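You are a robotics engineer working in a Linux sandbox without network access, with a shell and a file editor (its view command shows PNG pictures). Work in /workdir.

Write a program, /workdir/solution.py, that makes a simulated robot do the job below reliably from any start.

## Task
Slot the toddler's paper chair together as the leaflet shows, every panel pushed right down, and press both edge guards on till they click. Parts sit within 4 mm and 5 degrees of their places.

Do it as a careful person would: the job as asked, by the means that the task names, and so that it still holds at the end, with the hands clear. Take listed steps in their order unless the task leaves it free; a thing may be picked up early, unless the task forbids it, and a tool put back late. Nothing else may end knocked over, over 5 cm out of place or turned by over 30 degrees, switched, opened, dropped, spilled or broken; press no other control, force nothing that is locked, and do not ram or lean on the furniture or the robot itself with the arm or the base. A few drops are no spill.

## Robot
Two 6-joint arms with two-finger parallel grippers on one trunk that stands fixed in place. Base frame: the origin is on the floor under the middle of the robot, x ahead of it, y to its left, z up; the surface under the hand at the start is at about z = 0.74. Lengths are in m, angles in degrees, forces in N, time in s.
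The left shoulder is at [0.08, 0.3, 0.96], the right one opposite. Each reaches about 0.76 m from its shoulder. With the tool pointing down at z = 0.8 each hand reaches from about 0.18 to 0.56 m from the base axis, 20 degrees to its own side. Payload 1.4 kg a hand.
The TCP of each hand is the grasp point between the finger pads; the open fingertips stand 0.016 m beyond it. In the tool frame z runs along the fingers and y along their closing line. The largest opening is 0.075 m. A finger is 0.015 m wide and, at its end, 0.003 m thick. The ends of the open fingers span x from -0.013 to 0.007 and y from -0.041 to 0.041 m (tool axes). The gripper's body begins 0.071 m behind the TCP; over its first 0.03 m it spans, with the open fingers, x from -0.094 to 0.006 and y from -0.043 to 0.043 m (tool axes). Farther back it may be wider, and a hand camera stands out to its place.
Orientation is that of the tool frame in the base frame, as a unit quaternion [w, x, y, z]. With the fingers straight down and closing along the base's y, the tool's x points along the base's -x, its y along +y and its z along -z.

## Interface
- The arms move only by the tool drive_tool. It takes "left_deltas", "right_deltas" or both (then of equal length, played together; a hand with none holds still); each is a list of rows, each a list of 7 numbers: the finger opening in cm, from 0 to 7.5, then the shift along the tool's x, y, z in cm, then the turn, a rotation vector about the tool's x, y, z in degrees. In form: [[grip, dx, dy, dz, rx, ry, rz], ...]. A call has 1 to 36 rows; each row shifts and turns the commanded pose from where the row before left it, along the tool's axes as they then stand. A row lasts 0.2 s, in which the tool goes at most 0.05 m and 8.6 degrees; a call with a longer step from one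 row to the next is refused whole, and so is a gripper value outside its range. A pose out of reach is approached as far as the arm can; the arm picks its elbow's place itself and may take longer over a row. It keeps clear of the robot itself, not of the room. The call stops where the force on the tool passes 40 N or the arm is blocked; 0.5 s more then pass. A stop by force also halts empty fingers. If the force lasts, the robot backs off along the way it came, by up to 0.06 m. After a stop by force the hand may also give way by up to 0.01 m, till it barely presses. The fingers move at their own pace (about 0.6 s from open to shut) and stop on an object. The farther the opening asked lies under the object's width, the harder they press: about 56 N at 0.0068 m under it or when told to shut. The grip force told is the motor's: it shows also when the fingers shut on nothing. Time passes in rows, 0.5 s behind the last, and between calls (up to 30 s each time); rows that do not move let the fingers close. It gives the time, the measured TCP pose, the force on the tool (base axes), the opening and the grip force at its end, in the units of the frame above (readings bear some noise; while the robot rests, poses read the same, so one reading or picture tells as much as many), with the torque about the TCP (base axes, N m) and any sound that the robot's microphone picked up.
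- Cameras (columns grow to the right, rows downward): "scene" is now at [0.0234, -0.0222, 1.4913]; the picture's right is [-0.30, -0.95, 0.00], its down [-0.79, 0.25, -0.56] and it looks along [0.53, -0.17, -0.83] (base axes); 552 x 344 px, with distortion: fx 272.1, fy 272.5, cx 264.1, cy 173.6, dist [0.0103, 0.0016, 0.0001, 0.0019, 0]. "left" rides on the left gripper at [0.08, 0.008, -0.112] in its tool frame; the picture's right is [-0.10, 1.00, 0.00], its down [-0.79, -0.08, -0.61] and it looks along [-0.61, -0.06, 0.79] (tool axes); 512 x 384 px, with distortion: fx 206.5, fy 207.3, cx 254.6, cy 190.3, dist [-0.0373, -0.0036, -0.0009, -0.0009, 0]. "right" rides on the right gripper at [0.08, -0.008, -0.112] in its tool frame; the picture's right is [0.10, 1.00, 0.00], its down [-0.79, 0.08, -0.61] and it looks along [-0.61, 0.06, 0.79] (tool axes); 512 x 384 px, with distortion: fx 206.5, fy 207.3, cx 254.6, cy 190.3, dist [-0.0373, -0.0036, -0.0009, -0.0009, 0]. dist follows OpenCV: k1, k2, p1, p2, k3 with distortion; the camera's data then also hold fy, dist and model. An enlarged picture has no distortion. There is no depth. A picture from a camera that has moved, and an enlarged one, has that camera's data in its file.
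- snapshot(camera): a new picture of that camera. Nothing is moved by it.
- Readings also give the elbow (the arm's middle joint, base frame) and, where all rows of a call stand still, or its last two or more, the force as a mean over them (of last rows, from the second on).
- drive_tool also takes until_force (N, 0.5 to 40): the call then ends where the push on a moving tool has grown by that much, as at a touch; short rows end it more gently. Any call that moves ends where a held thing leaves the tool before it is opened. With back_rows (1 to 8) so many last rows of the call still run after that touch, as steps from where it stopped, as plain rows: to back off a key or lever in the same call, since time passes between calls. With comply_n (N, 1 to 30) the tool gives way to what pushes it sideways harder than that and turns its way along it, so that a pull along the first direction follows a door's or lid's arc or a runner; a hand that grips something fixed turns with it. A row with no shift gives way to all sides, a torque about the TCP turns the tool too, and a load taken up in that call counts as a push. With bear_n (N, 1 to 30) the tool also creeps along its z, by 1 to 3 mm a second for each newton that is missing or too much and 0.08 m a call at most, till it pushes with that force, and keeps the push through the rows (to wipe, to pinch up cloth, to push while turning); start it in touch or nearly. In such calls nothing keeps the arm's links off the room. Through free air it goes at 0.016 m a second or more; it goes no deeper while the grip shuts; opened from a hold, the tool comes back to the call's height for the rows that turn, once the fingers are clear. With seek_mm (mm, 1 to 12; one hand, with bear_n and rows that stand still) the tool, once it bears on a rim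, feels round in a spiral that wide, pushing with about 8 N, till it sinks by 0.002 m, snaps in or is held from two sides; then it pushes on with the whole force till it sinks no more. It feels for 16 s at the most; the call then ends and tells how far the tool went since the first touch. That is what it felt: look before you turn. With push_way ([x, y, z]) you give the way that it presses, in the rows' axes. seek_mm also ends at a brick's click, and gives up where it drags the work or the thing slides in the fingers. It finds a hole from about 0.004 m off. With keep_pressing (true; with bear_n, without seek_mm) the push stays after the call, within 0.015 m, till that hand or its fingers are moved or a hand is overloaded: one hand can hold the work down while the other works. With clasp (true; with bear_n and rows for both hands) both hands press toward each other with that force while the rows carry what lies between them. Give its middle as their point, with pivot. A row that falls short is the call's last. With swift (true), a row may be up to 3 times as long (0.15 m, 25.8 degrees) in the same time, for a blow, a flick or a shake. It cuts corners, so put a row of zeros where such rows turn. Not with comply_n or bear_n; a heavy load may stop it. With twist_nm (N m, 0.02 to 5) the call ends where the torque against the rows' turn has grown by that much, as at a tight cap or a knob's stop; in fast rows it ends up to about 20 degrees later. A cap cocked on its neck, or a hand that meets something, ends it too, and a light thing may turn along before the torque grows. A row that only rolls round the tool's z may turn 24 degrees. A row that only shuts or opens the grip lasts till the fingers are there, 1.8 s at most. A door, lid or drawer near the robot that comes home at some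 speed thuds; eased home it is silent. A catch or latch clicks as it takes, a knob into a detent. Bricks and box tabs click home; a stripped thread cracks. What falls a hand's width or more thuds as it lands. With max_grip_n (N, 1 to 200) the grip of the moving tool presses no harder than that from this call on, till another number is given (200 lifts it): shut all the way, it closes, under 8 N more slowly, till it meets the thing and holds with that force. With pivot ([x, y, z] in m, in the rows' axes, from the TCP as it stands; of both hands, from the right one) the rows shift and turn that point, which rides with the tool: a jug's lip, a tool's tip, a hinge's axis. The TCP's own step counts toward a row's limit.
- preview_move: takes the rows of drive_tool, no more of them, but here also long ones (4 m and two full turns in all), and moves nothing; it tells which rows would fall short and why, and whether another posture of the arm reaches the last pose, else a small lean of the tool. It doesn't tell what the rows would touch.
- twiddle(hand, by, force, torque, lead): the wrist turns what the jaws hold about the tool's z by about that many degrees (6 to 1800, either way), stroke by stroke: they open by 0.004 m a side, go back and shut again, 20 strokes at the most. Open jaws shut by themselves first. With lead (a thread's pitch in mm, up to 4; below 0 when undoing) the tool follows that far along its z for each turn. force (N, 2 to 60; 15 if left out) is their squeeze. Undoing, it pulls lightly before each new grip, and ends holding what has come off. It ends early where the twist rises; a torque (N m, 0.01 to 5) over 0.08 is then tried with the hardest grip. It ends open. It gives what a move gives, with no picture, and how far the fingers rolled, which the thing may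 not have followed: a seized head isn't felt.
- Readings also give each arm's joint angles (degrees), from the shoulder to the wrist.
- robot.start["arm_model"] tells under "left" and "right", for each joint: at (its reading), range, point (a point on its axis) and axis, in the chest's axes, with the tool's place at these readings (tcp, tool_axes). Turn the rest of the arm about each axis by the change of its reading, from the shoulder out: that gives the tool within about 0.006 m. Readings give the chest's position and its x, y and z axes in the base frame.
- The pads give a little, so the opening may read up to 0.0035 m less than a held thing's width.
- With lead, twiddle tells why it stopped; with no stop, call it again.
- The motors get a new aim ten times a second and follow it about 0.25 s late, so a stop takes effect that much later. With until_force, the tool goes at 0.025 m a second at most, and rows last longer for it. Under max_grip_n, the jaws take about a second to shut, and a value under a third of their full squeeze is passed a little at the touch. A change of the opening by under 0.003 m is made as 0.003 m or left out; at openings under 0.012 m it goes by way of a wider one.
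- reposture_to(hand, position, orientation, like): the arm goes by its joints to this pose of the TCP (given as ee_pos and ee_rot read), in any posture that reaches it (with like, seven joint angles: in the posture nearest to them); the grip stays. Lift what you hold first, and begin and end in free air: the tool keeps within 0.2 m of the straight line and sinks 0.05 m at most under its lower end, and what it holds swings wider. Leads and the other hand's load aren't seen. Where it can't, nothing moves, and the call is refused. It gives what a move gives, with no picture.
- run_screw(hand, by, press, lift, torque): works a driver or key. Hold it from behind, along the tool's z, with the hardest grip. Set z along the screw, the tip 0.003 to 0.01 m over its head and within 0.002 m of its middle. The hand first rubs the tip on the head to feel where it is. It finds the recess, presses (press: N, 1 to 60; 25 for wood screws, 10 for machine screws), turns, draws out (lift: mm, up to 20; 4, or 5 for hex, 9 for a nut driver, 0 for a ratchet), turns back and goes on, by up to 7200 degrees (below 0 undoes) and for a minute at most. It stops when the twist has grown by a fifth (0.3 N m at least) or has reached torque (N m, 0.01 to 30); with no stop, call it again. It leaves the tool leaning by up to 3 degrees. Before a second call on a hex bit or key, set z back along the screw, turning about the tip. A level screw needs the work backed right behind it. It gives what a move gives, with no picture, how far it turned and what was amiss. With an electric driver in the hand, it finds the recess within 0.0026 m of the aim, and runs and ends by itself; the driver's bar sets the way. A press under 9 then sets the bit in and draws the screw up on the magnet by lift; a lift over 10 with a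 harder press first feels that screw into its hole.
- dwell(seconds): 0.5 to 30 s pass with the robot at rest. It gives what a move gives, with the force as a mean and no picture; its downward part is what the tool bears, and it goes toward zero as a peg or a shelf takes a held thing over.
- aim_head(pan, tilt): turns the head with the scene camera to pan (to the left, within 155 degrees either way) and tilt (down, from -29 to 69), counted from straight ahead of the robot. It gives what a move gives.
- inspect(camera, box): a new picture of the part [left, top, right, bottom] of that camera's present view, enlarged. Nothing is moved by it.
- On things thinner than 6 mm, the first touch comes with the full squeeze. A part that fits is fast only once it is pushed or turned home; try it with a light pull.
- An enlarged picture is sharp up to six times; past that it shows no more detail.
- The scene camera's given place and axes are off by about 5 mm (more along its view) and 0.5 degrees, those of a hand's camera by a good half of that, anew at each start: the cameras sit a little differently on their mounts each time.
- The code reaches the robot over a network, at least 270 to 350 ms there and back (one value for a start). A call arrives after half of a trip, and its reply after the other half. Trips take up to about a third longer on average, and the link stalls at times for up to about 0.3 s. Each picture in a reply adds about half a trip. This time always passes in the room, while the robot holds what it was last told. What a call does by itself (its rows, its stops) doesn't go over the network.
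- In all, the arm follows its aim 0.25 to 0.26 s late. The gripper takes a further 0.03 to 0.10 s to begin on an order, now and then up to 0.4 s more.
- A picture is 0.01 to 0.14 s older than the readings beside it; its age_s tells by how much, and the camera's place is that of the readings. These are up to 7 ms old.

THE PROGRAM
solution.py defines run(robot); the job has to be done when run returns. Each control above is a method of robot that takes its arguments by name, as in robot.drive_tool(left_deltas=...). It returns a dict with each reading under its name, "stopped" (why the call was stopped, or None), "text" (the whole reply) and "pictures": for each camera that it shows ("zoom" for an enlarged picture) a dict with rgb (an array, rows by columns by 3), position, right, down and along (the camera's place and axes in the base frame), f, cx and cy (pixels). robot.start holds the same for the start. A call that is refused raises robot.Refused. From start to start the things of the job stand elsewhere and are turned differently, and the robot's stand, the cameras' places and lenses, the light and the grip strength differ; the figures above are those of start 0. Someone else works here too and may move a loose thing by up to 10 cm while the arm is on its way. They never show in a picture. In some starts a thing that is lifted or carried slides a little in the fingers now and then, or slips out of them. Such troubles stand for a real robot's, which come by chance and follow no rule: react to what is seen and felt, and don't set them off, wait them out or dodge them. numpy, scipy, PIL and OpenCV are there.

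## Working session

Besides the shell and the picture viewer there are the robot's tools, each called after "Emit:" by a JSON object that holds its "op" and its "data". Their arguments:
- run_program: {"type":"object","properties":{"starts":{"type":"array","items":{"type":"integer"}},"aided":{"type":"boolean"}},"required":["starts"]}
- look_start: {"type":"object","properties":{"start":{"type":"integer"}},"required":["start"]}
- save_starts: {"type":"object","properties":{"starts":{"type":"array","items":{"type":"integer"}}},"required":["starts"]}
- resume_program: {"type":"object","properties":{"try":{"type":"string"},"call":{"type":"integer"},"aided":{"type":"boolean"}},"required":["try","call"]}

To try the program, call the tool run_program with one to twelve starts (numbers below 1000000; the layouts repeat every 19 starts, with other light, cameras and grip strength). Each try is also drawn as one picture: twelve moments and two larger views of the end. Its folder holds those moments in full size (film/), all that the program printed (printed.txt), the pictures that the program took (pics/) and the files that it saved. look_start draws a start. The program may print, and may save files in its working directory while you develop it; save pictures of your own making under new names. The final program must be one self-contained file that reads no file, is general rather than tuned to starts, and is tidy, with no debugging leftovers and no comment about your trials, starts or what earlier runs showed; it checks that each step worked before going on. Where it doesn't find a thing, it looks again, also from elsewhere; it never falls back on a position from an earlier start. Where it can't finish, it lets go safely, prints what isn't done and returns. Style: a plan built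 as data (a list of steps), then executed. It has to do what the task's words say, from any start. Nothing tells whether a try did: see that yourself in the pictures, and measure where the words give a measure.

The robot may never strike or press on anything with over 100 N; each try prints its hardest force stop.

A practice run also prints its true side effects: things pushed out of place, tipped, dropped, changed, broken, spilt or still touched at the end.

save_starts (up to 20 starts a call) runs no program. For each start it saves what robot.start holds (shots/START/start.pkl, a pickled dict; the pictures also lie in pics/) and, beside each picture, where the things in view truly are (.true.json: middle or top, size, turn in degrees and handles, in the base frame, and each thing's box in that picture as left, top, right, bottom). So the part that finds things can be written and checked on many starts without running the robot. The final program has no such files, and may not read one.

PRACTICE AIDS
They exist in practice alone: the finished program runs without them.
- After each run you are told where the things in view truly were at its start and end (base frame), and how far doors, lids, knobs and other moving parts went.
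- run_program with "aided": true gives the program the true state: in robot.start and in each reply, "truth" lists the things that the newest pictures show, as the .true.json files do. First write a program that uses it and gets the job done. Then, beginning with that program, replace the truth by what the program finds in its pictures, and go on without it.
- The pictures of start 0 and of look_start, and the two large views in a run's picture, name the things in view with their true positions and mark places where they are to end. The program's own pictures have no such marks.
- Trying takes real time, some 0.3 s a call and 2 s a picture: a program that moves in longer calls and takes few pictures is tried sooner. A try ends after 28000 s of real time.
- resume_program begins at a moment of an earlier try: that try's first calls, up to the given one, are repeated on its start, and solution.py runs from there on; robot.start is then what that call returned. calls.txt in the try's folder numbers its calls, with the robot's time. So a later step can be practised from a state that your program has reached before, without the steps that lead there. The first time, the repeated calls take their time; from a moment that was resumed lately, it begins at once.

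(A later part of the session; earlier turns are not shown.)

```bash
cd /workdir/dev; wc -l src/*.py
```

```text
    73 src/10_base.py
   129 src/20_shapes.py
   340 src/30_vision.py
   151 src/40_arm.py
   292 src/50_hand.py
   293 src/60_cell.py
   281 src/65_grips.py
   209 src/70_panels.py
   110 src/75_slats.py
   256 src/80_guards.py
    89 src/85_frame.py
    95 src/90_run.py
  2318 total
```

```bash
cd /workdir/dev; cat src/10_base.py src/20_shapes.py
```

```text
"""Slots the toddler's paper chair together and presses its two edge guards on.

Every part is found by fitting its outline to pictures of the head and hand cameras.
The same fit tells where a hand and what it holds truly are, and steers them.
"""
import collections
import contextlib
import functools
import itertools

import cv2
import numpy as np
from scipy.spatial.transform import Rotation

cv2.setNumThreads(1)

MM = 0.001
DEG = np.pi / 180
X, Y, Z = np.eye(3)


# ---------------------------------------------------------------- poses

def pose(turn=None, at=None):
    """A 4 x 4 pose from a rotation (matrix or vector) and a position."""
    T = np.eye(4)
    if turn is not None:
        turn = np.asarray(turn, float)
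        T[:3, :3] = turn if turn.ndim == 2 else cv2.Rodrigues(turn)[0]
    if at is not None:
        T[:3, 3] = at
    return T


def shift(at):
    return pose(None, at)


def inverse(T):
    return pose(T[:3, :3].T, -T[:3, :3].T @ T[:3, 3])


def apply(T, points):
    return np.asarray(points) @ T[:3, :3].T + T[:3, 3]


def turn_of(T):
    return Rotation.from_matrix(T[:3, :3]).as_rotvec()


def twist(A, B):
    """Shift and turn that lead from pose A to pose B, in the axes of A."""
    D = inverse(A) @ B
    return np.r_[D[:3, 3], turn_of(D)]


def moved(T, step):
    return T @ pose(step[3:], step[:3])


def heading(T):
    return np.arctan2(T[1, 0], T[0, 0])


def unit(v):
    return v / np.maximum(np.linalg.norm(v, axis=-1, keepdims=True), 1e-12)


def spread(shift_mm, turn_deg):
    """Standard deviations of a pose, each given once or per axis."""
    return np.r_[np.broadcast_to(shift_mm, 3) * MM, np.broadcast_to(turn_deg, 3) * DEG]


# ---------------------------------------------------------------- shapes (given in mm)

class Shape:
    """Solid boxes, and short pieces of the edges that a camera may see."""

    def __init__(self, boxes, edges=(), piece=9.0, skin=4.0):
        self.skin = skin * MM  # how deep within the boxes an edge may lie
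        self.boxes = np.array(boxes, float).reshape(-1, 3, 2).transpose(0, 2, 1) * MM
        self.hull = np.array([self.boxes[:, 0].min(0), self.boxes[:, 1].max(0)])
        self.corners = np.array(list(itertools.product(*self.hull.T)))
        random, sizes = np.random.default_rng(0), self.boxes[:, 1] - self.boxes[:, 0]
        which = random.choice(len(sizes), 48, p=sizes.prod(1) / sizes.prod(1).sum())
        self.inside = self.boxes[which, 0] + sizes[which] * random.uniform(0.1, 0.9, (48, 3))
        lines = [np.linspace(a, b, int((b - a) / 0.018) + 2) for a, b in self.hull.T + [2 * MM, -2 * MM]]
        self.balls = np.array([(*p, 2 * MM) for p in itertools.product(*lines)
                               if any(v in (line[0], line[-1]) for v, line in zip(p, lines))])
        pieces = []
        for a, b, face1, face2 in edges:
            count = max(1, round(np.linalg.norm(b - a) / piece))
            pieces += [(a + (b - a) * (k + 0.5) / count, 0.42 * (b - a) / count, face1, face2) for k in range(count)]
        pieces = np.array(pieces, float).reshape(-1, 4, 3)
        self.middle, self.half, self.faces = pieces[:, 0] * MM, pieces[:, 1] * MM, pieces[:, 2:]
        self.at_end = (abs(self.middle[:, 0]) > self.hull[1, 0] - 4 * MM) & (abs(unit(self.half)[:, 0]) < 0.8)


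def slotted(x0, x1, z, slots=()):
    """The corners of a level rim; each slot is (middle, width, height of its end)."""
    rim = [(x0, z)]
    for x, width, end in slots:
        rim += [(x - width / 2, z), (x - width / 2, end), (x + width / 2, end), (x + width / 2, z)]
    return rim + [(x1, z)]


def board(top, bottom, middle=0.0, axes=(X, Y, Z), thick=6.0, chamfer=3.0, rims=None):
    """Boxes and edges of a board cut along two rims; rims limits its edges to a range of heights."""
    along, across, up = axes
    boxes, edges, outline = [], [], []
    cuts = sorted({x for x, _ in top + bottom})
    for a, b in zip(cuts, cuts[1:]):
        low, high = ([z for x, z in rim if x <= a][-1] for rim in (bottom, top))
        ends = [along * a + across * (middle - thick / 2) + up * low, along * b + across * (middle + thick / 2) + up * high]
        boxes.append(np.sort(ends, axis=0).T)
    corners = np.array(top + bottom[::-1], float)
    for before, corner, after in zip(np.roll(corners, 1, 0), corners, np.roll(corners, -1, 0)):
        into, out = unit(corner - before), unit(after - corner)
        convex = into[0] * out[1] < into[1] * out[0]
        outline += [corner - chamfer * into, corner + chamfer * out] if convex and chamfer else [corner]
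    points = np.array(outline) @ [along, up] + across * middle
    ways = unit(np.roll(outline, -1, 0) - outline)
    normals = np.c_[-ways[:, 1], ways[:, 0]] @ [along, up]
    side = across * thick / 2
    for k, (a, b) in enumerate(zip(points, np.roll(points, -1, 0))):
        if rims and max(a @ up, b @ up) > rims:
            continue
        edges.append((a - side, a + side, normals[k - 1], normals[k]))
        if np.linalg.norm(b - a) > 4.5:
            edges += [(a + s * side, b + s * side, normals[k], s * across) for s in (-1, 1)]
    return boxes, edges


def block(x, y, z):
    return board(slotted(*x, z[1]), slotted(*x, z[0]), sum(y) / 2, thick=y[1] - y[0], chamfer=0)


def joined(*pieces, **options):
    return Shape([b for boxes, _ in pieces for b in boxes], [e for _, edges in pieces for e in edges], **options)


SEAT, SEAT_TOP = 154.0, 160.0
SIDE_Y = 120.0
BAR_X = (-108.5, 41.5)
RIB_Y = (-60.0, 0.0, 60.0)
CHANNEL_X = (-108.5, -58.5, -8.5, 41.5)
SLAT_X = (83.5, 105.5, 127.5)
SLAT_FOOT = (186.0, 240.0, 294.0)
POST_TOP = 344.0
PLATE = 9.0


def frame_shape():
    notch = SEAT - 25
    top = slotted(-148.5, 69.5, SEAT, [(-129.5, 8, notch), (BAR_X[0], 8, SEAT - 45), (-83.5, 16, notch),
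                                       (-33.5, 16, notch), (16.5, 16, notch), (BAR_X[1], 8, SEAT - 45),
                                       (62.5, 8, notch)])
    for x0, x1, z, x, foot in zip((69.5, 92.5, 114.5), (92.5, 114.5, 148.5), (214, 268, POST_TOP), SLAT_X, SLAT_FOOT):
        top += slotted(x0, x1, z, [(x, 8, foot)])
    sides = [board(top, slotted(-148.5, 148.5, 0), y) for y in (-SIDE_Y, SIDE_Y)]
    back = board(slotted(-117, 117, BACK_TOP), slotted(-117, 117, 0), BACK_X, (Y, X, Z), chamfer=0)
    return joined(*sides, back)


def channel_shape():
    foot = slotted(-146, 146, -26.5, [(x, 8, -4.5) for x in range(-120, 121, 60)])
    legs = [board(slotted(-146, 146, 26.5), foot, y, rims=20) for y in (-21, 21)]
    top = block((-146, 146), (-24, 24), (20.5, 26.5))
    upper = [e for e in top[1] if min(e[0][2], e[1][2]) > 26]
    ends = [(np.array([x, y, -23.5]), np.array([x, y, 26.5]), np.sign(x) * X, np.sign(abs(y) - 21) * np.sign(y) * Y)
            for x in (-146, 146) for y in (-24, -18, 18, 24)]
    return joined(*legs, (top[0], upper + ends))


def guard_shape():
    profile = board(slotted(-6.3, 6.3, 8.3), slotted(-6.3, 6.3, -8.3, [(0, 7.2, 4.3)]), 0, (Y, X, Z), 35.6, 0)
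    return joined(profile, piece=4.0, skin=0.1)


BACK_X, BACK_TOP = 143.5, 260.0
FRAME = frame_shape()
BAR = joined(board(slotted(-146, 146, 45, [(x, 8, 10) for x in RIB_Y]),
                   slotted(-146, 146, -45, [(x, 8, 0) for x in (-SIDE_Y, SIDE_Y)])))
RIB = joined(board(slotted(-108, 108, 35, [(-96, 8, 10), (-50, 16, 10), (0, 16, 10), (50, 16, 10), (96, 8, 10)]),
                   slotted(-108, 108, -35, [(x, 8, 0) for x in (-75, 75)])))
SLAT = joined(board(slotted(-146, 146, 26), slotted(-146, 146, -26, [(x, 8, -10) for x in (-SIDE_Y, SIDE_Y)])))
CHANNEL = channel_shape()
GUARD = guard_shape()
STAND = joined(block((-155, 155), (-140, 140), (0, PLATE)),
               *(block((x - 8, x + 8), (-135, 135), (PLATE, 25)) for x in (-12, 84)))


class Body:
    """A thing at a pose; on is the body that it is slotted into, or the hand that holds it."""

    def __init__(self, name, shape, T, colour="brown", on=None):
        self.name, self.shape, self.T, self.colour, self.on = name, shape, T, colour, on

    def corners(self):
        return apply(self.T, self.shape.corners)
```

```bash
cd /workdir/dev; cat src/30_vision.py src/40_arm.py
```

```text
# ---------------------------------------------------------------- fitting outlines to pictures

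DIRECTIONS = 12
COLOURS = {  # log red / green, log green / blue, and how far each may be off
    "brown": (0.17, 0.28, 0.11, 0.14), "red": (0.58, 0.62, 0.22, 0.3), "yellow": (0.2, 1.0, 0.18, 0.35),
    "green": (-0.5, 0.37, 0.2, 0.2), "grey": (0.0, -0.03, 0.07, 0.1), "table": (-0.12, 0.07, 0.08, 0.1)}


def camera_pose(picture):
    axes = np.array([picture["right"], picture["down"], picture["along"]]).T
    return pose(Rotation.from_matrix(axes).as_matrix(), picture["position"])


class View:
    """An undistorted picture, its camera's pose and the bodies that may hide something in it."""

    def __init__(self, picture, T, covers=()):
        self.T, self.covers = T, list(covers)
        self.f, self.centre = picture["f"], np.array([picture["cx"], picture["cy"]])
        self.rgb = picture["rgb"]
        if "dist" in picture:
            lens = np.array([[self.f, 0, picture["cx"]], [0, picture["fy"], picture["cy"]], [0, 0, 1]])
            even = lens.copy()
            even[1, 1] = self.f
            self.rgb = cv2.undistort(self.rgb, lens, np.array(picture["dist"]), None, even)
        self.size = np.array(self.rgb.shape[1::-1])
        self.tones = cv2.GaussianBlur(np.log(self.rgb.astype(np.float32) + 12), (0, 0), 0.8)
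        self.maps = {}

    def project(self, points):
        local = (points - self.T[:3, 3]) @ self.T[:3, :3]
        return self.f * local[..., :2] / np.maximum(local[..., 2:], 0.01) + self.centre

    def rays(self, pixels):
        return np.c_[(np.reshape(pixels, (-1, 2)) - self.centre) / self.f, np.ones(np.size(pixels) // 2)] @ self.T[:3, :3].T

    def on_level(self, pixels, z):
        rays = self.rays(pixels)
        return self.T[:3, 3] + rays * (z - self.T[2, 3]) / rays[:, 2:]

    def box_round(self, points, most):
        """The part of the picture that shows these points, enlarged at most so many times."""
        pixels = self.project(points)
        half = self.size / 2 * np.clip(((np.ptp(pixels, axis=0) + 12) / self.size).max(), 1 / most, 1)
        middle = ((pixels.max(0) + pixels.min(0)) / 2).clip(half, self.size - half)
        return np.r_[middle - half, middle + half].astype(int).tolist()

    def holds(self, pixels, margin=3):
        return ((pixels > margin) & (pixels < self.size - 1 - margin)).all(-1)

    def colour_map(self, colour):
        if colour not in self.maps:
            warm, pale, warm_off, pale_off = COLOURS[colour]
            r, g, b = cv2.split(self.tones)
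            self.maps[colour] = np.exp(-0.5 * (((r - g - warm) / warm_off) ** 2 + ((g - b - pale) / pale_off) ** 2) ** 2)
        return self.maps[colour]

    def blank(self, colour, bodies, z):
        """Takes out of a colour's map what the bodies cover of a level."""
        pixels = np.argwhere(self.colour_map(colour) > 0.02)[:, ::-1]
        columns, rows = pixels[hidden(self.on_level(pixels, z), self.T[:3, 3], bodies)].T
        self.maps[colour][rows, columns] = 0

    def at(self, layer, points):
        pixels = np.clip(self.project(points) + 0.5, 0, self.size - 1).astype(int)
        return layer[pixels[..., 1], pixels[..., 0]]

    def colour_at(self, colour, points):
        return self.at(self.colour_map(colour), points)

    def edge_maps(self, blur):
        """For each direction, how strongly the picture shows an edge that runs that way."""
        if 0 not in self.maps:
            gx, gy = (cv2.Sobel(self.tones, cv2.CV_32F, *d, scale=1 / 8) for d in ((1, 0), (0, 1)))
            layers = []
            for angle in np.arange(DIRECTIONS) * np.pi / DIRECTIONS:
                c, s = np.cos(angle), np.sin(angle)
                line = cv2.warpAffine(np.outer(np.arange(9) == 4, np.ones(9)).astype(np.float32),
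                                      cv2.getRotationMatrix2D((4, 4), -angle / DEG, 1), (9, 9))
                step = cv2.filter2D(cv2.addWeighted(gy, c, gx, -s, 0), -1, line / line.sum())
                step = np.sqrt(cv2.transform(step * step, np.ones((1, 3))))
                layers.append(step * step / (step * step + 0.04 ** 2))
            layers = np.array(layers)
            self.maps[0] = layers - 0.7 * layers.mean(0)
        if blur not in self.maps:
            self.maps[blur] = np.array([np.pad(cv2.GaussianBlur(m, (0, 0), blur)[1:-1, 1:-1], 1) for m in self.maps[0]])
        return self.maps[blur]

    def profiles(self, pixels, halves, reach):
        """Edge strength across each piece of edge, in half pixels from -reach to reach."""
        normals = unit(halves) @ [[0, 1], [-1, 0]]
        steps = np.arange(-reach - 1.5, reach + 1.6, 0.5)
        grid = (pixels[:, None, None] + normals[:, None, None] * steps[:, None, None]
                + halves[:, None, None] * np.linspace(-1, 1, 7)[:, None])
        grid = grid.reshape(len(pixels), -1, 2).astype(np.float32)
        strips = cv2.remap(self.tones, grid, None, cv2.INTER_LINEAR, borderMode=cv2.BORDER_REPLICATE)
        strips = strips.reshape(len(pixels), len(steps), 7, 3)
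        tone = np.concatenate([strips.mean(2), 1.5 * strips[..., 0].std(2)[..., None]], axis=2)
        return normals, np.linalg.norm(tone[:, 4:] - tone[:, :-4], axis=2) / 2


class Freedom:
    """Bodies and cameras that may have moved together, about a pivot pose, by about sigma."""

    def __init__(self, members, pivot, sigma):
        self.members, self.pivot, self.sigma = list(members), pose(turn_of(pivot), pivot[:3, 3]), sigma
        self.gone, self.home = np.zeros(6), self.pivot

    def move_to(self, pivot):
        self.move(twist(self.pivot, pivot))
        self.gone = twist(self.home, self.pivot)

    def move(self, step):
        motion = moved(self.pivot, step) @ inverse(self.pivot)
        for member in self.members:
            member.T = motion @ member.T
        self.pivot = moved(self.pivot, step)
        self.gone += step

    def sign(self, body, view):
        return (body in self.members) - (view in self.members)


def hidden(points, eye, bodies):
    """Which points have a box of one of the bodies between them and the eye."""
    result = np.zeros(len(points), bool)

    def crosses(start, ray, length, boxes):
        near, far = np.full((len(start), len(boxes)), body.shape.skin), length[:, None]
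        for k in range(3):
            a, b = ((boxes[:, end, k] - start[:, k, None]) / ray[:, k, None] for end in (0, 1))
            near, far = np.maximum(near, np.minimum(a, b)), np.minimum(far, np.maximum(a, b))
        return (near < far).any(1)

    for body in dict.fromkeys(bodies):
        local = inverse(body.T)
        start = apply(local, points)
        ray = apply(local, eye) - start
        length = np.linalg.norm(ray, axis=1)
        ray = ray / length[:, None] + 1e-9
        near = np.flatnonzero(~result & crosses(start, ray, length, body.shape.hull[None]))
        result[near] = crosses(start[near], ray[near], length[near], body.shape.boxes + [[0.2 * MM], [-0.2 * MM]])
    return result


def seen_edges(view, body, bodies, margin=3):
    """Indices of the body's pieces of edge that the view should show."""
    shape, eye = body.shape, view.T[:3, 3]
    points = apply(body.T, shape.middle)
    pixels = view.project(points)
    toward = unit(apply(inverse(body.T), eye) - shape.middle)
    facing = (shape.faces * toward[:, None]).sum(2).max(1) > 0.02
    ahead = (points - eye) @ view.T[:3, 2] > 0.03
    long = np.linalg.norm(view.project(apply(body.T, shape.middle + shape.half)) - pixels, axis=1) > 0.7
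    index = np.flatnonzero(facing & ahead & long & view.holds(pixels, margin))
    return index[~hidden(points[index], eye, list(bodies) + view.covers)]


def edge_score(view, points, angles, blur):
    """Mean edge strength under candidate sets of points (candidates, points, 3)."""
    pixels = np.clip(view.project(points) + 0.5, 0, view.size - 1).astype(int)
    layer = np.round(angles * DIRECTIONS / np.pi).astype(int) % DIRECTIONS
    return view.edge_maps(blur)[layer, pixels[..., 1], pixels[..., 0]].mean(-1)


def search(freedom, views, bodies, others=(), tries=1500):
    """Moves one freedom to where its edges best meet those of the pictures, within about 3 sigma."""
    random = np.random.default_rng(0)
    groups = []
    for view in views:
        parts = [(freedom.sign(b, view), b, seen_edges(view, b, [*bodies, *others]))
                 for b in bodies if freedom.sign(b, view)]
        if sum(len(index) for *_, index in parts) < 12:
            continue
        points = np.vstack([apply(b.T, b.shape.middle[index]) for _, b, index in parts])
        tips = np.vstack([apply(b.T, (b.shape.middle + b.shape.half)[index]) for _, b, index in parts])
        way = view.project(tips) - view.project(points)
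        angles = np.arctan2(way[:, 1], way[:, 0]) % np.pi
        alike = np.cos(2 * (angles[:, None] - angles[None, ::4])) > 0.8
        rarity = 1 / np.sqrt(1 + alike.sum(1))
        pick = random.choice(len(points), min(220, len(points)), replace=False, p=rarity / rarity.sum())
        groups.append((view, parts[0][0], apply(inverse(freedom.pivot), points[pick]), angles[pick]))
    if not groups:
        return

    def score(steps, blur):
        turns = Rotation.from_rotvec(steps[:, 3:]).as_matrix()
        total = -0.004 * (((steps + freedom.gone) / freedom.sigma) ** 2).sum(1)
        for view, sign, points, angles in groups:
            if sign > 0:
                points = points @ turns.transpose(0, 2, 1) + steps[:, None, :3]
            else:
                points = (points - steps[:, None, :3]) @ turns
            total += edge_score(view, apply(freedom.pivot, points), angles, blur) * min(1, len(angles) / 120)
        return total

    steps = random.normal(size=(tries, 6)) * freedom.sigma - freedom.gone
    steps[0] = 0
    for blur, keep, scatter in ((4, 60, 0.4), (4, 40, 0.25), (2, 25, 0.15), (2, 15, 0.08), (1, 8, 0.04)):
        best = steps[np.argsort(-score(steps, blur))[:keep]]
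        children = best[random.integers(keep, size=tries // 3)]
        mixed = (best[random.integers(keep, size=len(children))] - best[random.integers(keep, size=len(children))])
        steps = np.vstack([best, children + random.normal(size=children.shape) * freedom.sigma * scatter * 0.5
                           + mixed * random.random((len(children), 1)) * 0.6])
    freedom.move(steps[score(steps, 1).argmax()])


def refine(freedoms, views, bodies, others=(), reaches=(5, 4, 3, 2, 2, 2)):
    """Least squares on the nearest edges. Returns the freedoms' covariances."""
    sigma = np.concatenate([f.sigma for f in freedoms])
    everything = [*bodies, *others]
    for k, reach in enumerate(reaches):
        if k in (0, 3):
            seen = [(view, body, seen_edges(view, body, everything)) for view in views for body in bodies
                    if any(f.sign(body, view) for f in freedoms)]
        normal = np.diag(sigma ** -2.0)
        right = -np.concatenate([f.gone for f in freedoms]) / sigma ** 2
        for view, body, index in seen:
            if not len(index):
                continue
            points, normals, offsets, weights = edge_offsets(view, body, index, reach)
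            local = (points - view.T[:3, 3]) @ view.T[:3, :3]
            slope = np.c_[normals, -(normals * local[:, :2]).sum(1) / local[:, 2]] * view.f / local[:, 2:]
            slope = slope @ view.T[:3, :3].T
            rows = np.hstack([f.sign(body, view) * np.hstack([slope @ f.pivot[:3, :3], np.cross(
                points - f.pivot[:3, 3], slope) @ f.pivot[:3, :3]]) for f in freedoms])
            weights = weights / (1 + (offsets / (0.35 * reach)) ** 2) / 1.2 ** 2
            normal += rows.T @ (rows * weights[:, None])
            right += rows.T @ (offsets * weights)
        step = np.linalg.solve(normal, right)
        for k, freedom in enumerate(freedoms):
            freedom.move(step[6 * k:6 * k + 6])
    return np.sqrt(np.diag(np.linalg.inv(normal))).reshape(-1, 6)


def edge_offsets(view, body, index, reach):
    """For pieces of edge: where they are, their normals in the picture, how far off the picture's edge is, its weight."""
    points = apply(body.T, body.shape.middle[index])
    pixels = view.project(points)
    halves = view.project(apply(body.T, (body.shape.middle + body.shape.half)[index])) - pixels
    normals, strength = view.profiles(pixels, halves, reach)
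    before, here, after = strength[:, :-2], strength[:, 1:-1], strength[:, 2:]
    steps = np.arange(-reach, reach + 0.1, 0.5)
    clear = here ** 2 / (here ** 2 + 0.04 ** 2) * ((here > before) & (here >= after) & (here > 0.015))
    rows, best = np.arange(len(index)), (clear * np.sqrt(here) * np.exp(-(steps / reach) ** 2)).argmax(1)
    before, here, after = before[rows, best], here[rows, best], after[rows, best]
    offsets = steps[best] + 0.25 * (after - before) / np.maximum(2 * here - before - after, 1e-6) * (clear[rows, best] > 0)
    return points, normals, offsets, clear[rows, best]


def agreement(views, bodies, others, ends_only=False):
    """The share of the bodies' visible edges that the pictures show in their place, and their number."""
    hits = []
    for view, body in itertools.product(views, bodies):
        index = seen_edges(view, body, [body, *(b for b in others if b is not body)])
        index = index[body.shape.at_end[index]] if ends_only else index
        if len(index):
            _, _, offsets, weights = edge_offsets(view, body, index, 3)
            hits += list((abs(offsets) < 1.1) & (weights > 0.25))
    return (np.mean(hits) if hits else 0.0), len(hits)


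def match(freedom, views, bodies, others, widths, enough):
    """Fits one freedom, searching ever more widely till enough of the edges agree. Returns their share.

    A wider search has to do clearly better to be believed.
    """
    best, sigma = None, freedom.sigma
    for width in widths:
        freedom.move_to(freedom.home)
        freedom.sigma = sigma * width
        if width >= 1:
            search(freedom, views, bodies, others, int(1500 * width))
        refine([freedom], views, bodies, others, (3, 2, 2))
        share, count = agreement(views, bodies, [*bodies, *others])
        if best is None or share > best[0] + 0.05 + 3 / max(count, 1):
            best = share, freedom.pivot, freedom.sigma
        if best[0] >= enough:
            break
    freedom.move_to(best[1])
    freedom.sigma = best[2]
    return best[0]


def slide(view, body, others, most=0.015, step=0.5 * MM):
    """Moves a painted board along its length to where its ends and notches best bound the paint in a picture."""
    (low, high), boxes, eye = body.shape.hull, body.shape.boxes, view.T[:3, 3]
    face = np.sign(apply(inverse(body.T), eye)[1]) * high[1]
    grid = np.array([(x, face, z) for z in np.arange(low[2] + 3 * MM, high[2] - 2 * MM, 2 * MM)
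                     for x in np.arange(low[0] - most, high[0] + most, step)])
    inside = ((grid[:, None] >= boxes[:, 0]) & (grid[:, None] <= boxes[:, 1]))[..., ::2].all(2).any(1)
    points = apply(body.T, grid)
    shown = view.holds(view.project(points)) & ~hidden(points, eye, [b for b in others if b is not body] + view.covers)
    if (shown & inside).any():
        hues = np.diff(view.at(view.tones, points))
        unlike = np.linalg.norm(hues - np.median(hues[shown & inside], axis=0), axis=1)
        votes = np.clip((0.24 - unlike) / 0.1, -1, 1) * shown
        count = int(most / step)
        best = max(range(-count, count + 1), key=lambda k: np.roll(inside, k) @ votes - 0.03 * k * k)
        body.T = body.T @ shift(X * best * step)


def sweep(view, bodies, xs, ys, yaws, others=(), plain=None, roll=0.0):
    """Yields distinct poses on a level grid for the first body, with the rest riding on it, the likeliest first.

    They are clear of the others; plain gives points on the body that should all look equally bright.
    """
    home = [b.T for b in bodies]
    rides = [pose(X * roll) @ inverse(home[0]) @ T for T in home]
    places = np.array(list(itertools.product(xs, ys, [home[0][2, 3]])))
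    middle = places.mean(0)
    random, scores = np.random.default_rng(0), []
    for yaw in yaws:
        for body, ride in zip(bodies, rides):
            body.T = pose(Z * yaw, middle) @ ride
        seen = [(b, seen_edges(view, b, bodies, margin=-1000)) for b in bodies]
        points = np.vstack([apply(b.T, b.shape.middle[index]) for b, index in seen])
        way = view.project(np.vstack([apply(b.T, (b.shape.middle + b.shape.half)[index]) for b, index in seen]))
        way -= view.project(points)
        pick = random.permutation(len(points))[:160]
        offsets = (places - middle)[:, None]
        colour = np.mean([view.colour_at(b.colour, apply(b.T, b.shape.inside[:max(8, 48 // len(bodies))]) + offsets).mean(1)
                          for b in bodies], axis=0)
        score, likely = 0.3 * colour, colour > 0.5 * colour.max()
        score[likely] += edge_score(view, points[pick] + offsets[likely], np.arctan2(*way[pick].T[::-1]), 2)
        if plain is not None:
            score[likely] -= view.at(view.tones[..., 1], apply(bodies[0].T, plain) + offsets[likely]).std(1)
        scores.append(score)
    for body, T in zip(bodies, home):
        body.T = T
    found = []
    for k in np.argsort(-np.ravel(scores))[:4000]:
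        T = pose(Z * yaws[k // len(places)], places[k % len(places)])
        inside = apply(T @ rides[0], bodies[0].shape.inside)[None]
        distinct = all((abs(twist(T, other)[[0, 1, 5]]) > [0.06, 0.018, 0.15]).any() for other in found)
        if distinct and clearance(inside, np.zeros(inside.shape[1]), others)[0] > 0:
            found.append(T)
            yield T @ rides[0]


# ---------------------------------------------------------------- arms

UPPER_ARM, FOREARM, WRIST, WRIST_MOTOR = 0.264, 0.2523, 0.074, 0.075
SHOULDER_OUT, ELBOW_BEND = 0.02, 13.76 * DEG
WRIST_TO_TCP = np.array([0.044, 0.0, 0.166])
JOINTS = [0, 1, 3, 4, 5, 6]
FINGER = [(15, 5, -9, 3), (5, 6, -16, 5), (-5, 6, -26, 8), (-15, 6, -35, 12), (-25, 6, -45, 15),
          (-35, 6, -55, 19), (-45, 7, -68, 23), (-55, 8, -90, 26), (-66, 8, -96, 26)]  # z, x, x, thickness


def hand_balls(opening):
    """Balls (x, y, z, radius) that fill the gripper; the fingers' come first."""
    balls = []
    for z, front, back, thick in FINGER:
        r = thick / 2
        for x in np.linspace(back + r, front - r, int((front - back) / max(thick, 9)) + 2):
            balls += [(x, s * (opening / MM / 2 + r), min(z, 15 - r), r) for s in (-1, 1)]
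    balls += [(x, y, -83, 13) for x in (-83, -64, -44, -24, -5) for y in (-32, -11, 11, 32)]
    balls += [(-44, 0, z, 33) for z in (-115, -140, -166)] + [(-85, 0, -103, 16)]
    balls += [(x, 0, -119, 11) for x in (5, 25, 45, 65)] + [(86, 0, -115, 20)]
    return np.array(balls) * MM


@functools.lru_cache(64)
def hand_shape(opening):
    """The gripper as boxes, a little too large, to tell what it hides."""
    boxes = [((-100, 9), (-47, 47), (-97, -68)), ((-80, -10), (-34, 34), (-200, -97))]
    for (z0, *_), (z1, front, back, thick) in zip(FINGER, FINGER[1:]):
        half = opening / MM / 2
        boxes += [((back - 1, front + 1), sorted((s * (half - 1), s * (half + thick + 1))), (z1, z0 + 2)) for s in (-1, 1)]
    return Shape(boxes)


CAMERA_BOOM = Shape([((-10, 72), (-14, 14), (-127, -111)), ((70, 103), (-22, 22), (-132, -98))])
LINKS = [Shape([((-half, length / MM + 0.8 * half), (-half, half), (-half, half))])
         for length, half in ((UPPER_ARM, 62), (FOREARM, 48), (WRIST, 54), (WRIST_MOTOR, 38))]


class Arm:
    """Kinematics of one arm, for many poses at once."""

    def __init__(self, start, side):
        model = start["arm_model"][side]
        self.side, self.sign = side, 1 if side == "left" else -1
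        points = np.array(model["point"]) @ np.array(start["chest axes"]) + start["chest position"]
        self.base = np.r_[points[0, :2], points[1, 2]]
        self.limits = np.array(model["range"])[JOINTS] * DEG

    def forward(self, q):
        """Tool poses, and the places of shoulder, elbow, wrist, hand joint and that joint's motor."""
        q = np.atleast_2d(q)
        swing, tip = -self.sign * q[:, :1], q[:, 1:4].sum(1, keepdims=True)
        out = np.cos(swing) * X + np.sin(swing) * Y
        across = np.cross(Z, out)

        def way(angle):
            return np.sin(angle) * out + np.cos(angle) * Z

        shoulder = self.base + SHOULDER_OUT * out
        elbow = shoulder + UPPER_ARM * way(q[:, 1:2])
        wrist = elbow + FOREARM * way(q[:, 1:2] + q[:, 2:3] - ELBOW_BEND)
        hand = wrist + WRIST * way(tip)
        lean, roll = self.sign * (q[:, 4:5] - np.pi / 2), -self.sign * q[:, 5:]
        z = np.cos(lean) * way(tip) + np.sin(lean) * across
        plain = np.cross(across, way(tip))
        x = np.cos(roll) * plain + np.sin(roll) * np.cross(z, plain)
        T = np.tile(np.eye(4), (len(q), 1, 1))
        T[:, :3, :3] = np.stack([x, np.cross(z, x), z], axis=2)
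        T[:, :3, 3] = hand + T[:, :3, :3] @ WRIST_TO_TCP
        return T, np.stack([shoulder, elbow, wrist, hand, hand - WRIST_MOTOR * plain], axis=1)

    def solve(self, T):
        """Joint angles for tool poses, and the room left to the nearest limit (degrees, or mm of reach)."""
        T = np.reshape(T, (-1, 4, 4))
        x, z = T[:, :3, 0], T[:, :3, 2]
        hand = T[:, :3, 3] - T[:, :3, :3] @ WRIST_TO_TCP - self.base
        out = unit(hand * [1, 1, 0])
        across = np.cross(Z, out)
        tip = np.arctan2((z * out).sum(1), z[:, 2]) % (2 * np.pi)
        link = np.sin(tip)[:, None] * out + np.cos(tip)[:, None] * Z
        plain = np.cross(across, link)
        wrist = hand - WRIST * link - SHOULDER_OUT * out
        reach = np.linalg.norm(wrist, axis=1)
        bend = np.arccos(np.clip((reach ** 2 - UPPER_ARM ** 2 - FOREARM ** 2) / (2 * UPPER_ARM * FOREARM), -1, 1))
        lift = (np.arctan2((wrist * out).sum(1), wrist[:, 2])
                - np.arctan2(FOREARM * np.sin(bend), UPPER_ARM + FOREARM * np.cos(bend)))
        q = np.c_[-self.sign * np.arctan2(out[:, 1], out[:, 0]), lift, bend + ELBOW_BEND, tip - lift - bend - ELBOW_BEND,
                  np.pi / 2 + self.sign * np.arcsin(np.clip((z * across).sum(1), -1, 1)),
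                  -self.sign * np.arctan2((x * np.cross(z, plain)).sum(1), (x * plain).sum(1))]
        room = np.minimum(q - self.limits[:, 0], self.limits[:, 1] - q) / DEG - [0, 0, 0, 0, 8, 0]
        return q, np.minimum(room.min(1), (UPPER_ARM + FOREARM - reach) / MM / 2)

    def slopes(self, q):
        """How the tool shifts and turns, in its own axes, with each joint."""
        poses = self.forward(q + np.vstack([np.zeros(6), 1e-4 * np.eye(6)]))[0]
        return np.array([twist(poses[0], T) for T in poses[1:]]).T / 1e-4

    def link_balls(self, joints):
        """Balls along the links, from the places of the joints."""
        rows = [(0, 0.0, 60), (0, 0.35, 50), (0, 0.7, 55), (1, 0.0, 65), (1, 0.25, 50), (1, 0.5, 40), (1, 0.75, 38),
                (2, 0.0, 44), (2, 0.6, 48), (3, 0.55, 38), (3, 1.0, 40)]
        return (np.stack([joints[:, k] * (1 - s) + joints[:, k + 1] * s for k, s, _ in rows], axis=1),
                np.array([r for *_, r in rows]) * MM)

    def link_bodies(self, q):
        """The links as boxes, to tell what they hide."""
        joints = self.forward(q)[1][0]
        across = unit(np.cross(Z, joints[0] - self.base))
        return [Body("link", link, pose(np.c_[unit(b - a), across, np.cross(unit(b - a), across)], a))
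                for a, b, link in zip(joints, joints[1:], LINKS)]


def clearance(centres, radii, bodies, far=0.04):
    """For each set of balls (sets, balls, 3): its least distance from the bodies, up to far."""
    least = np.full(len(centres), far)
    low, high = centres.min((0, 1)) - radii.max() - far, centres.max((0, 1)) + radii.max() + far
    for body in bodies:
        corners = body.corners()
        if (corners.min(0) > high).any() or (corners.max(0) < low).any():
            continue
        local = apply(inverse(body.T), centres)
        hull = body.shape.hull
        sets, balls = np.nonzero((np.maximum(hull[0] - local, local - hull[1]).max(2) < radii + far))
        if len(sets):
            near = local[sets, balls][:, None]
            outside = np.maximum(body.shape.boxes[:, 0] - near, near - body.shape.boxes[:, 1])
            apart = np.linalg.norm(outside.clip(0), axis=2) + outside.max(2).clip(None, 0)
            np.minimum.at(least, sets, apart.min(1) - radii[balls])
    return least


def overlap(body, others):
    """The share of a body that lies within the outer bounds of others."""
    points = apply(body.T, body.shape.inside)
    return sum(np.mean(((local > other.shape.hull[0]) & (local < other.shape.hull[1])).all(1))
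               for other in others for local in [apply(inverse(other.T), points)])


def carried(T, balls):
    """Where balls that ride on the tool are at each of its poses."""
    return balls[:, :3] @ T[:, :3, :3].transpose(0, 2, 1) + T[:, None, :3, 3]


DOWNWARD = np.array([[-1.0, 0, 0], [0, 1, 0], [0, 0, -1]])


def top_grip(at, tilt, spin=0.0):
    """A tool pose in a part's axes: fingers down and closing along y, tipped toward x, spun about the vertical."""
    return pose(Z * spin, at) @ pose(-Y * tilt) @ pose(DOWNWARD)
```

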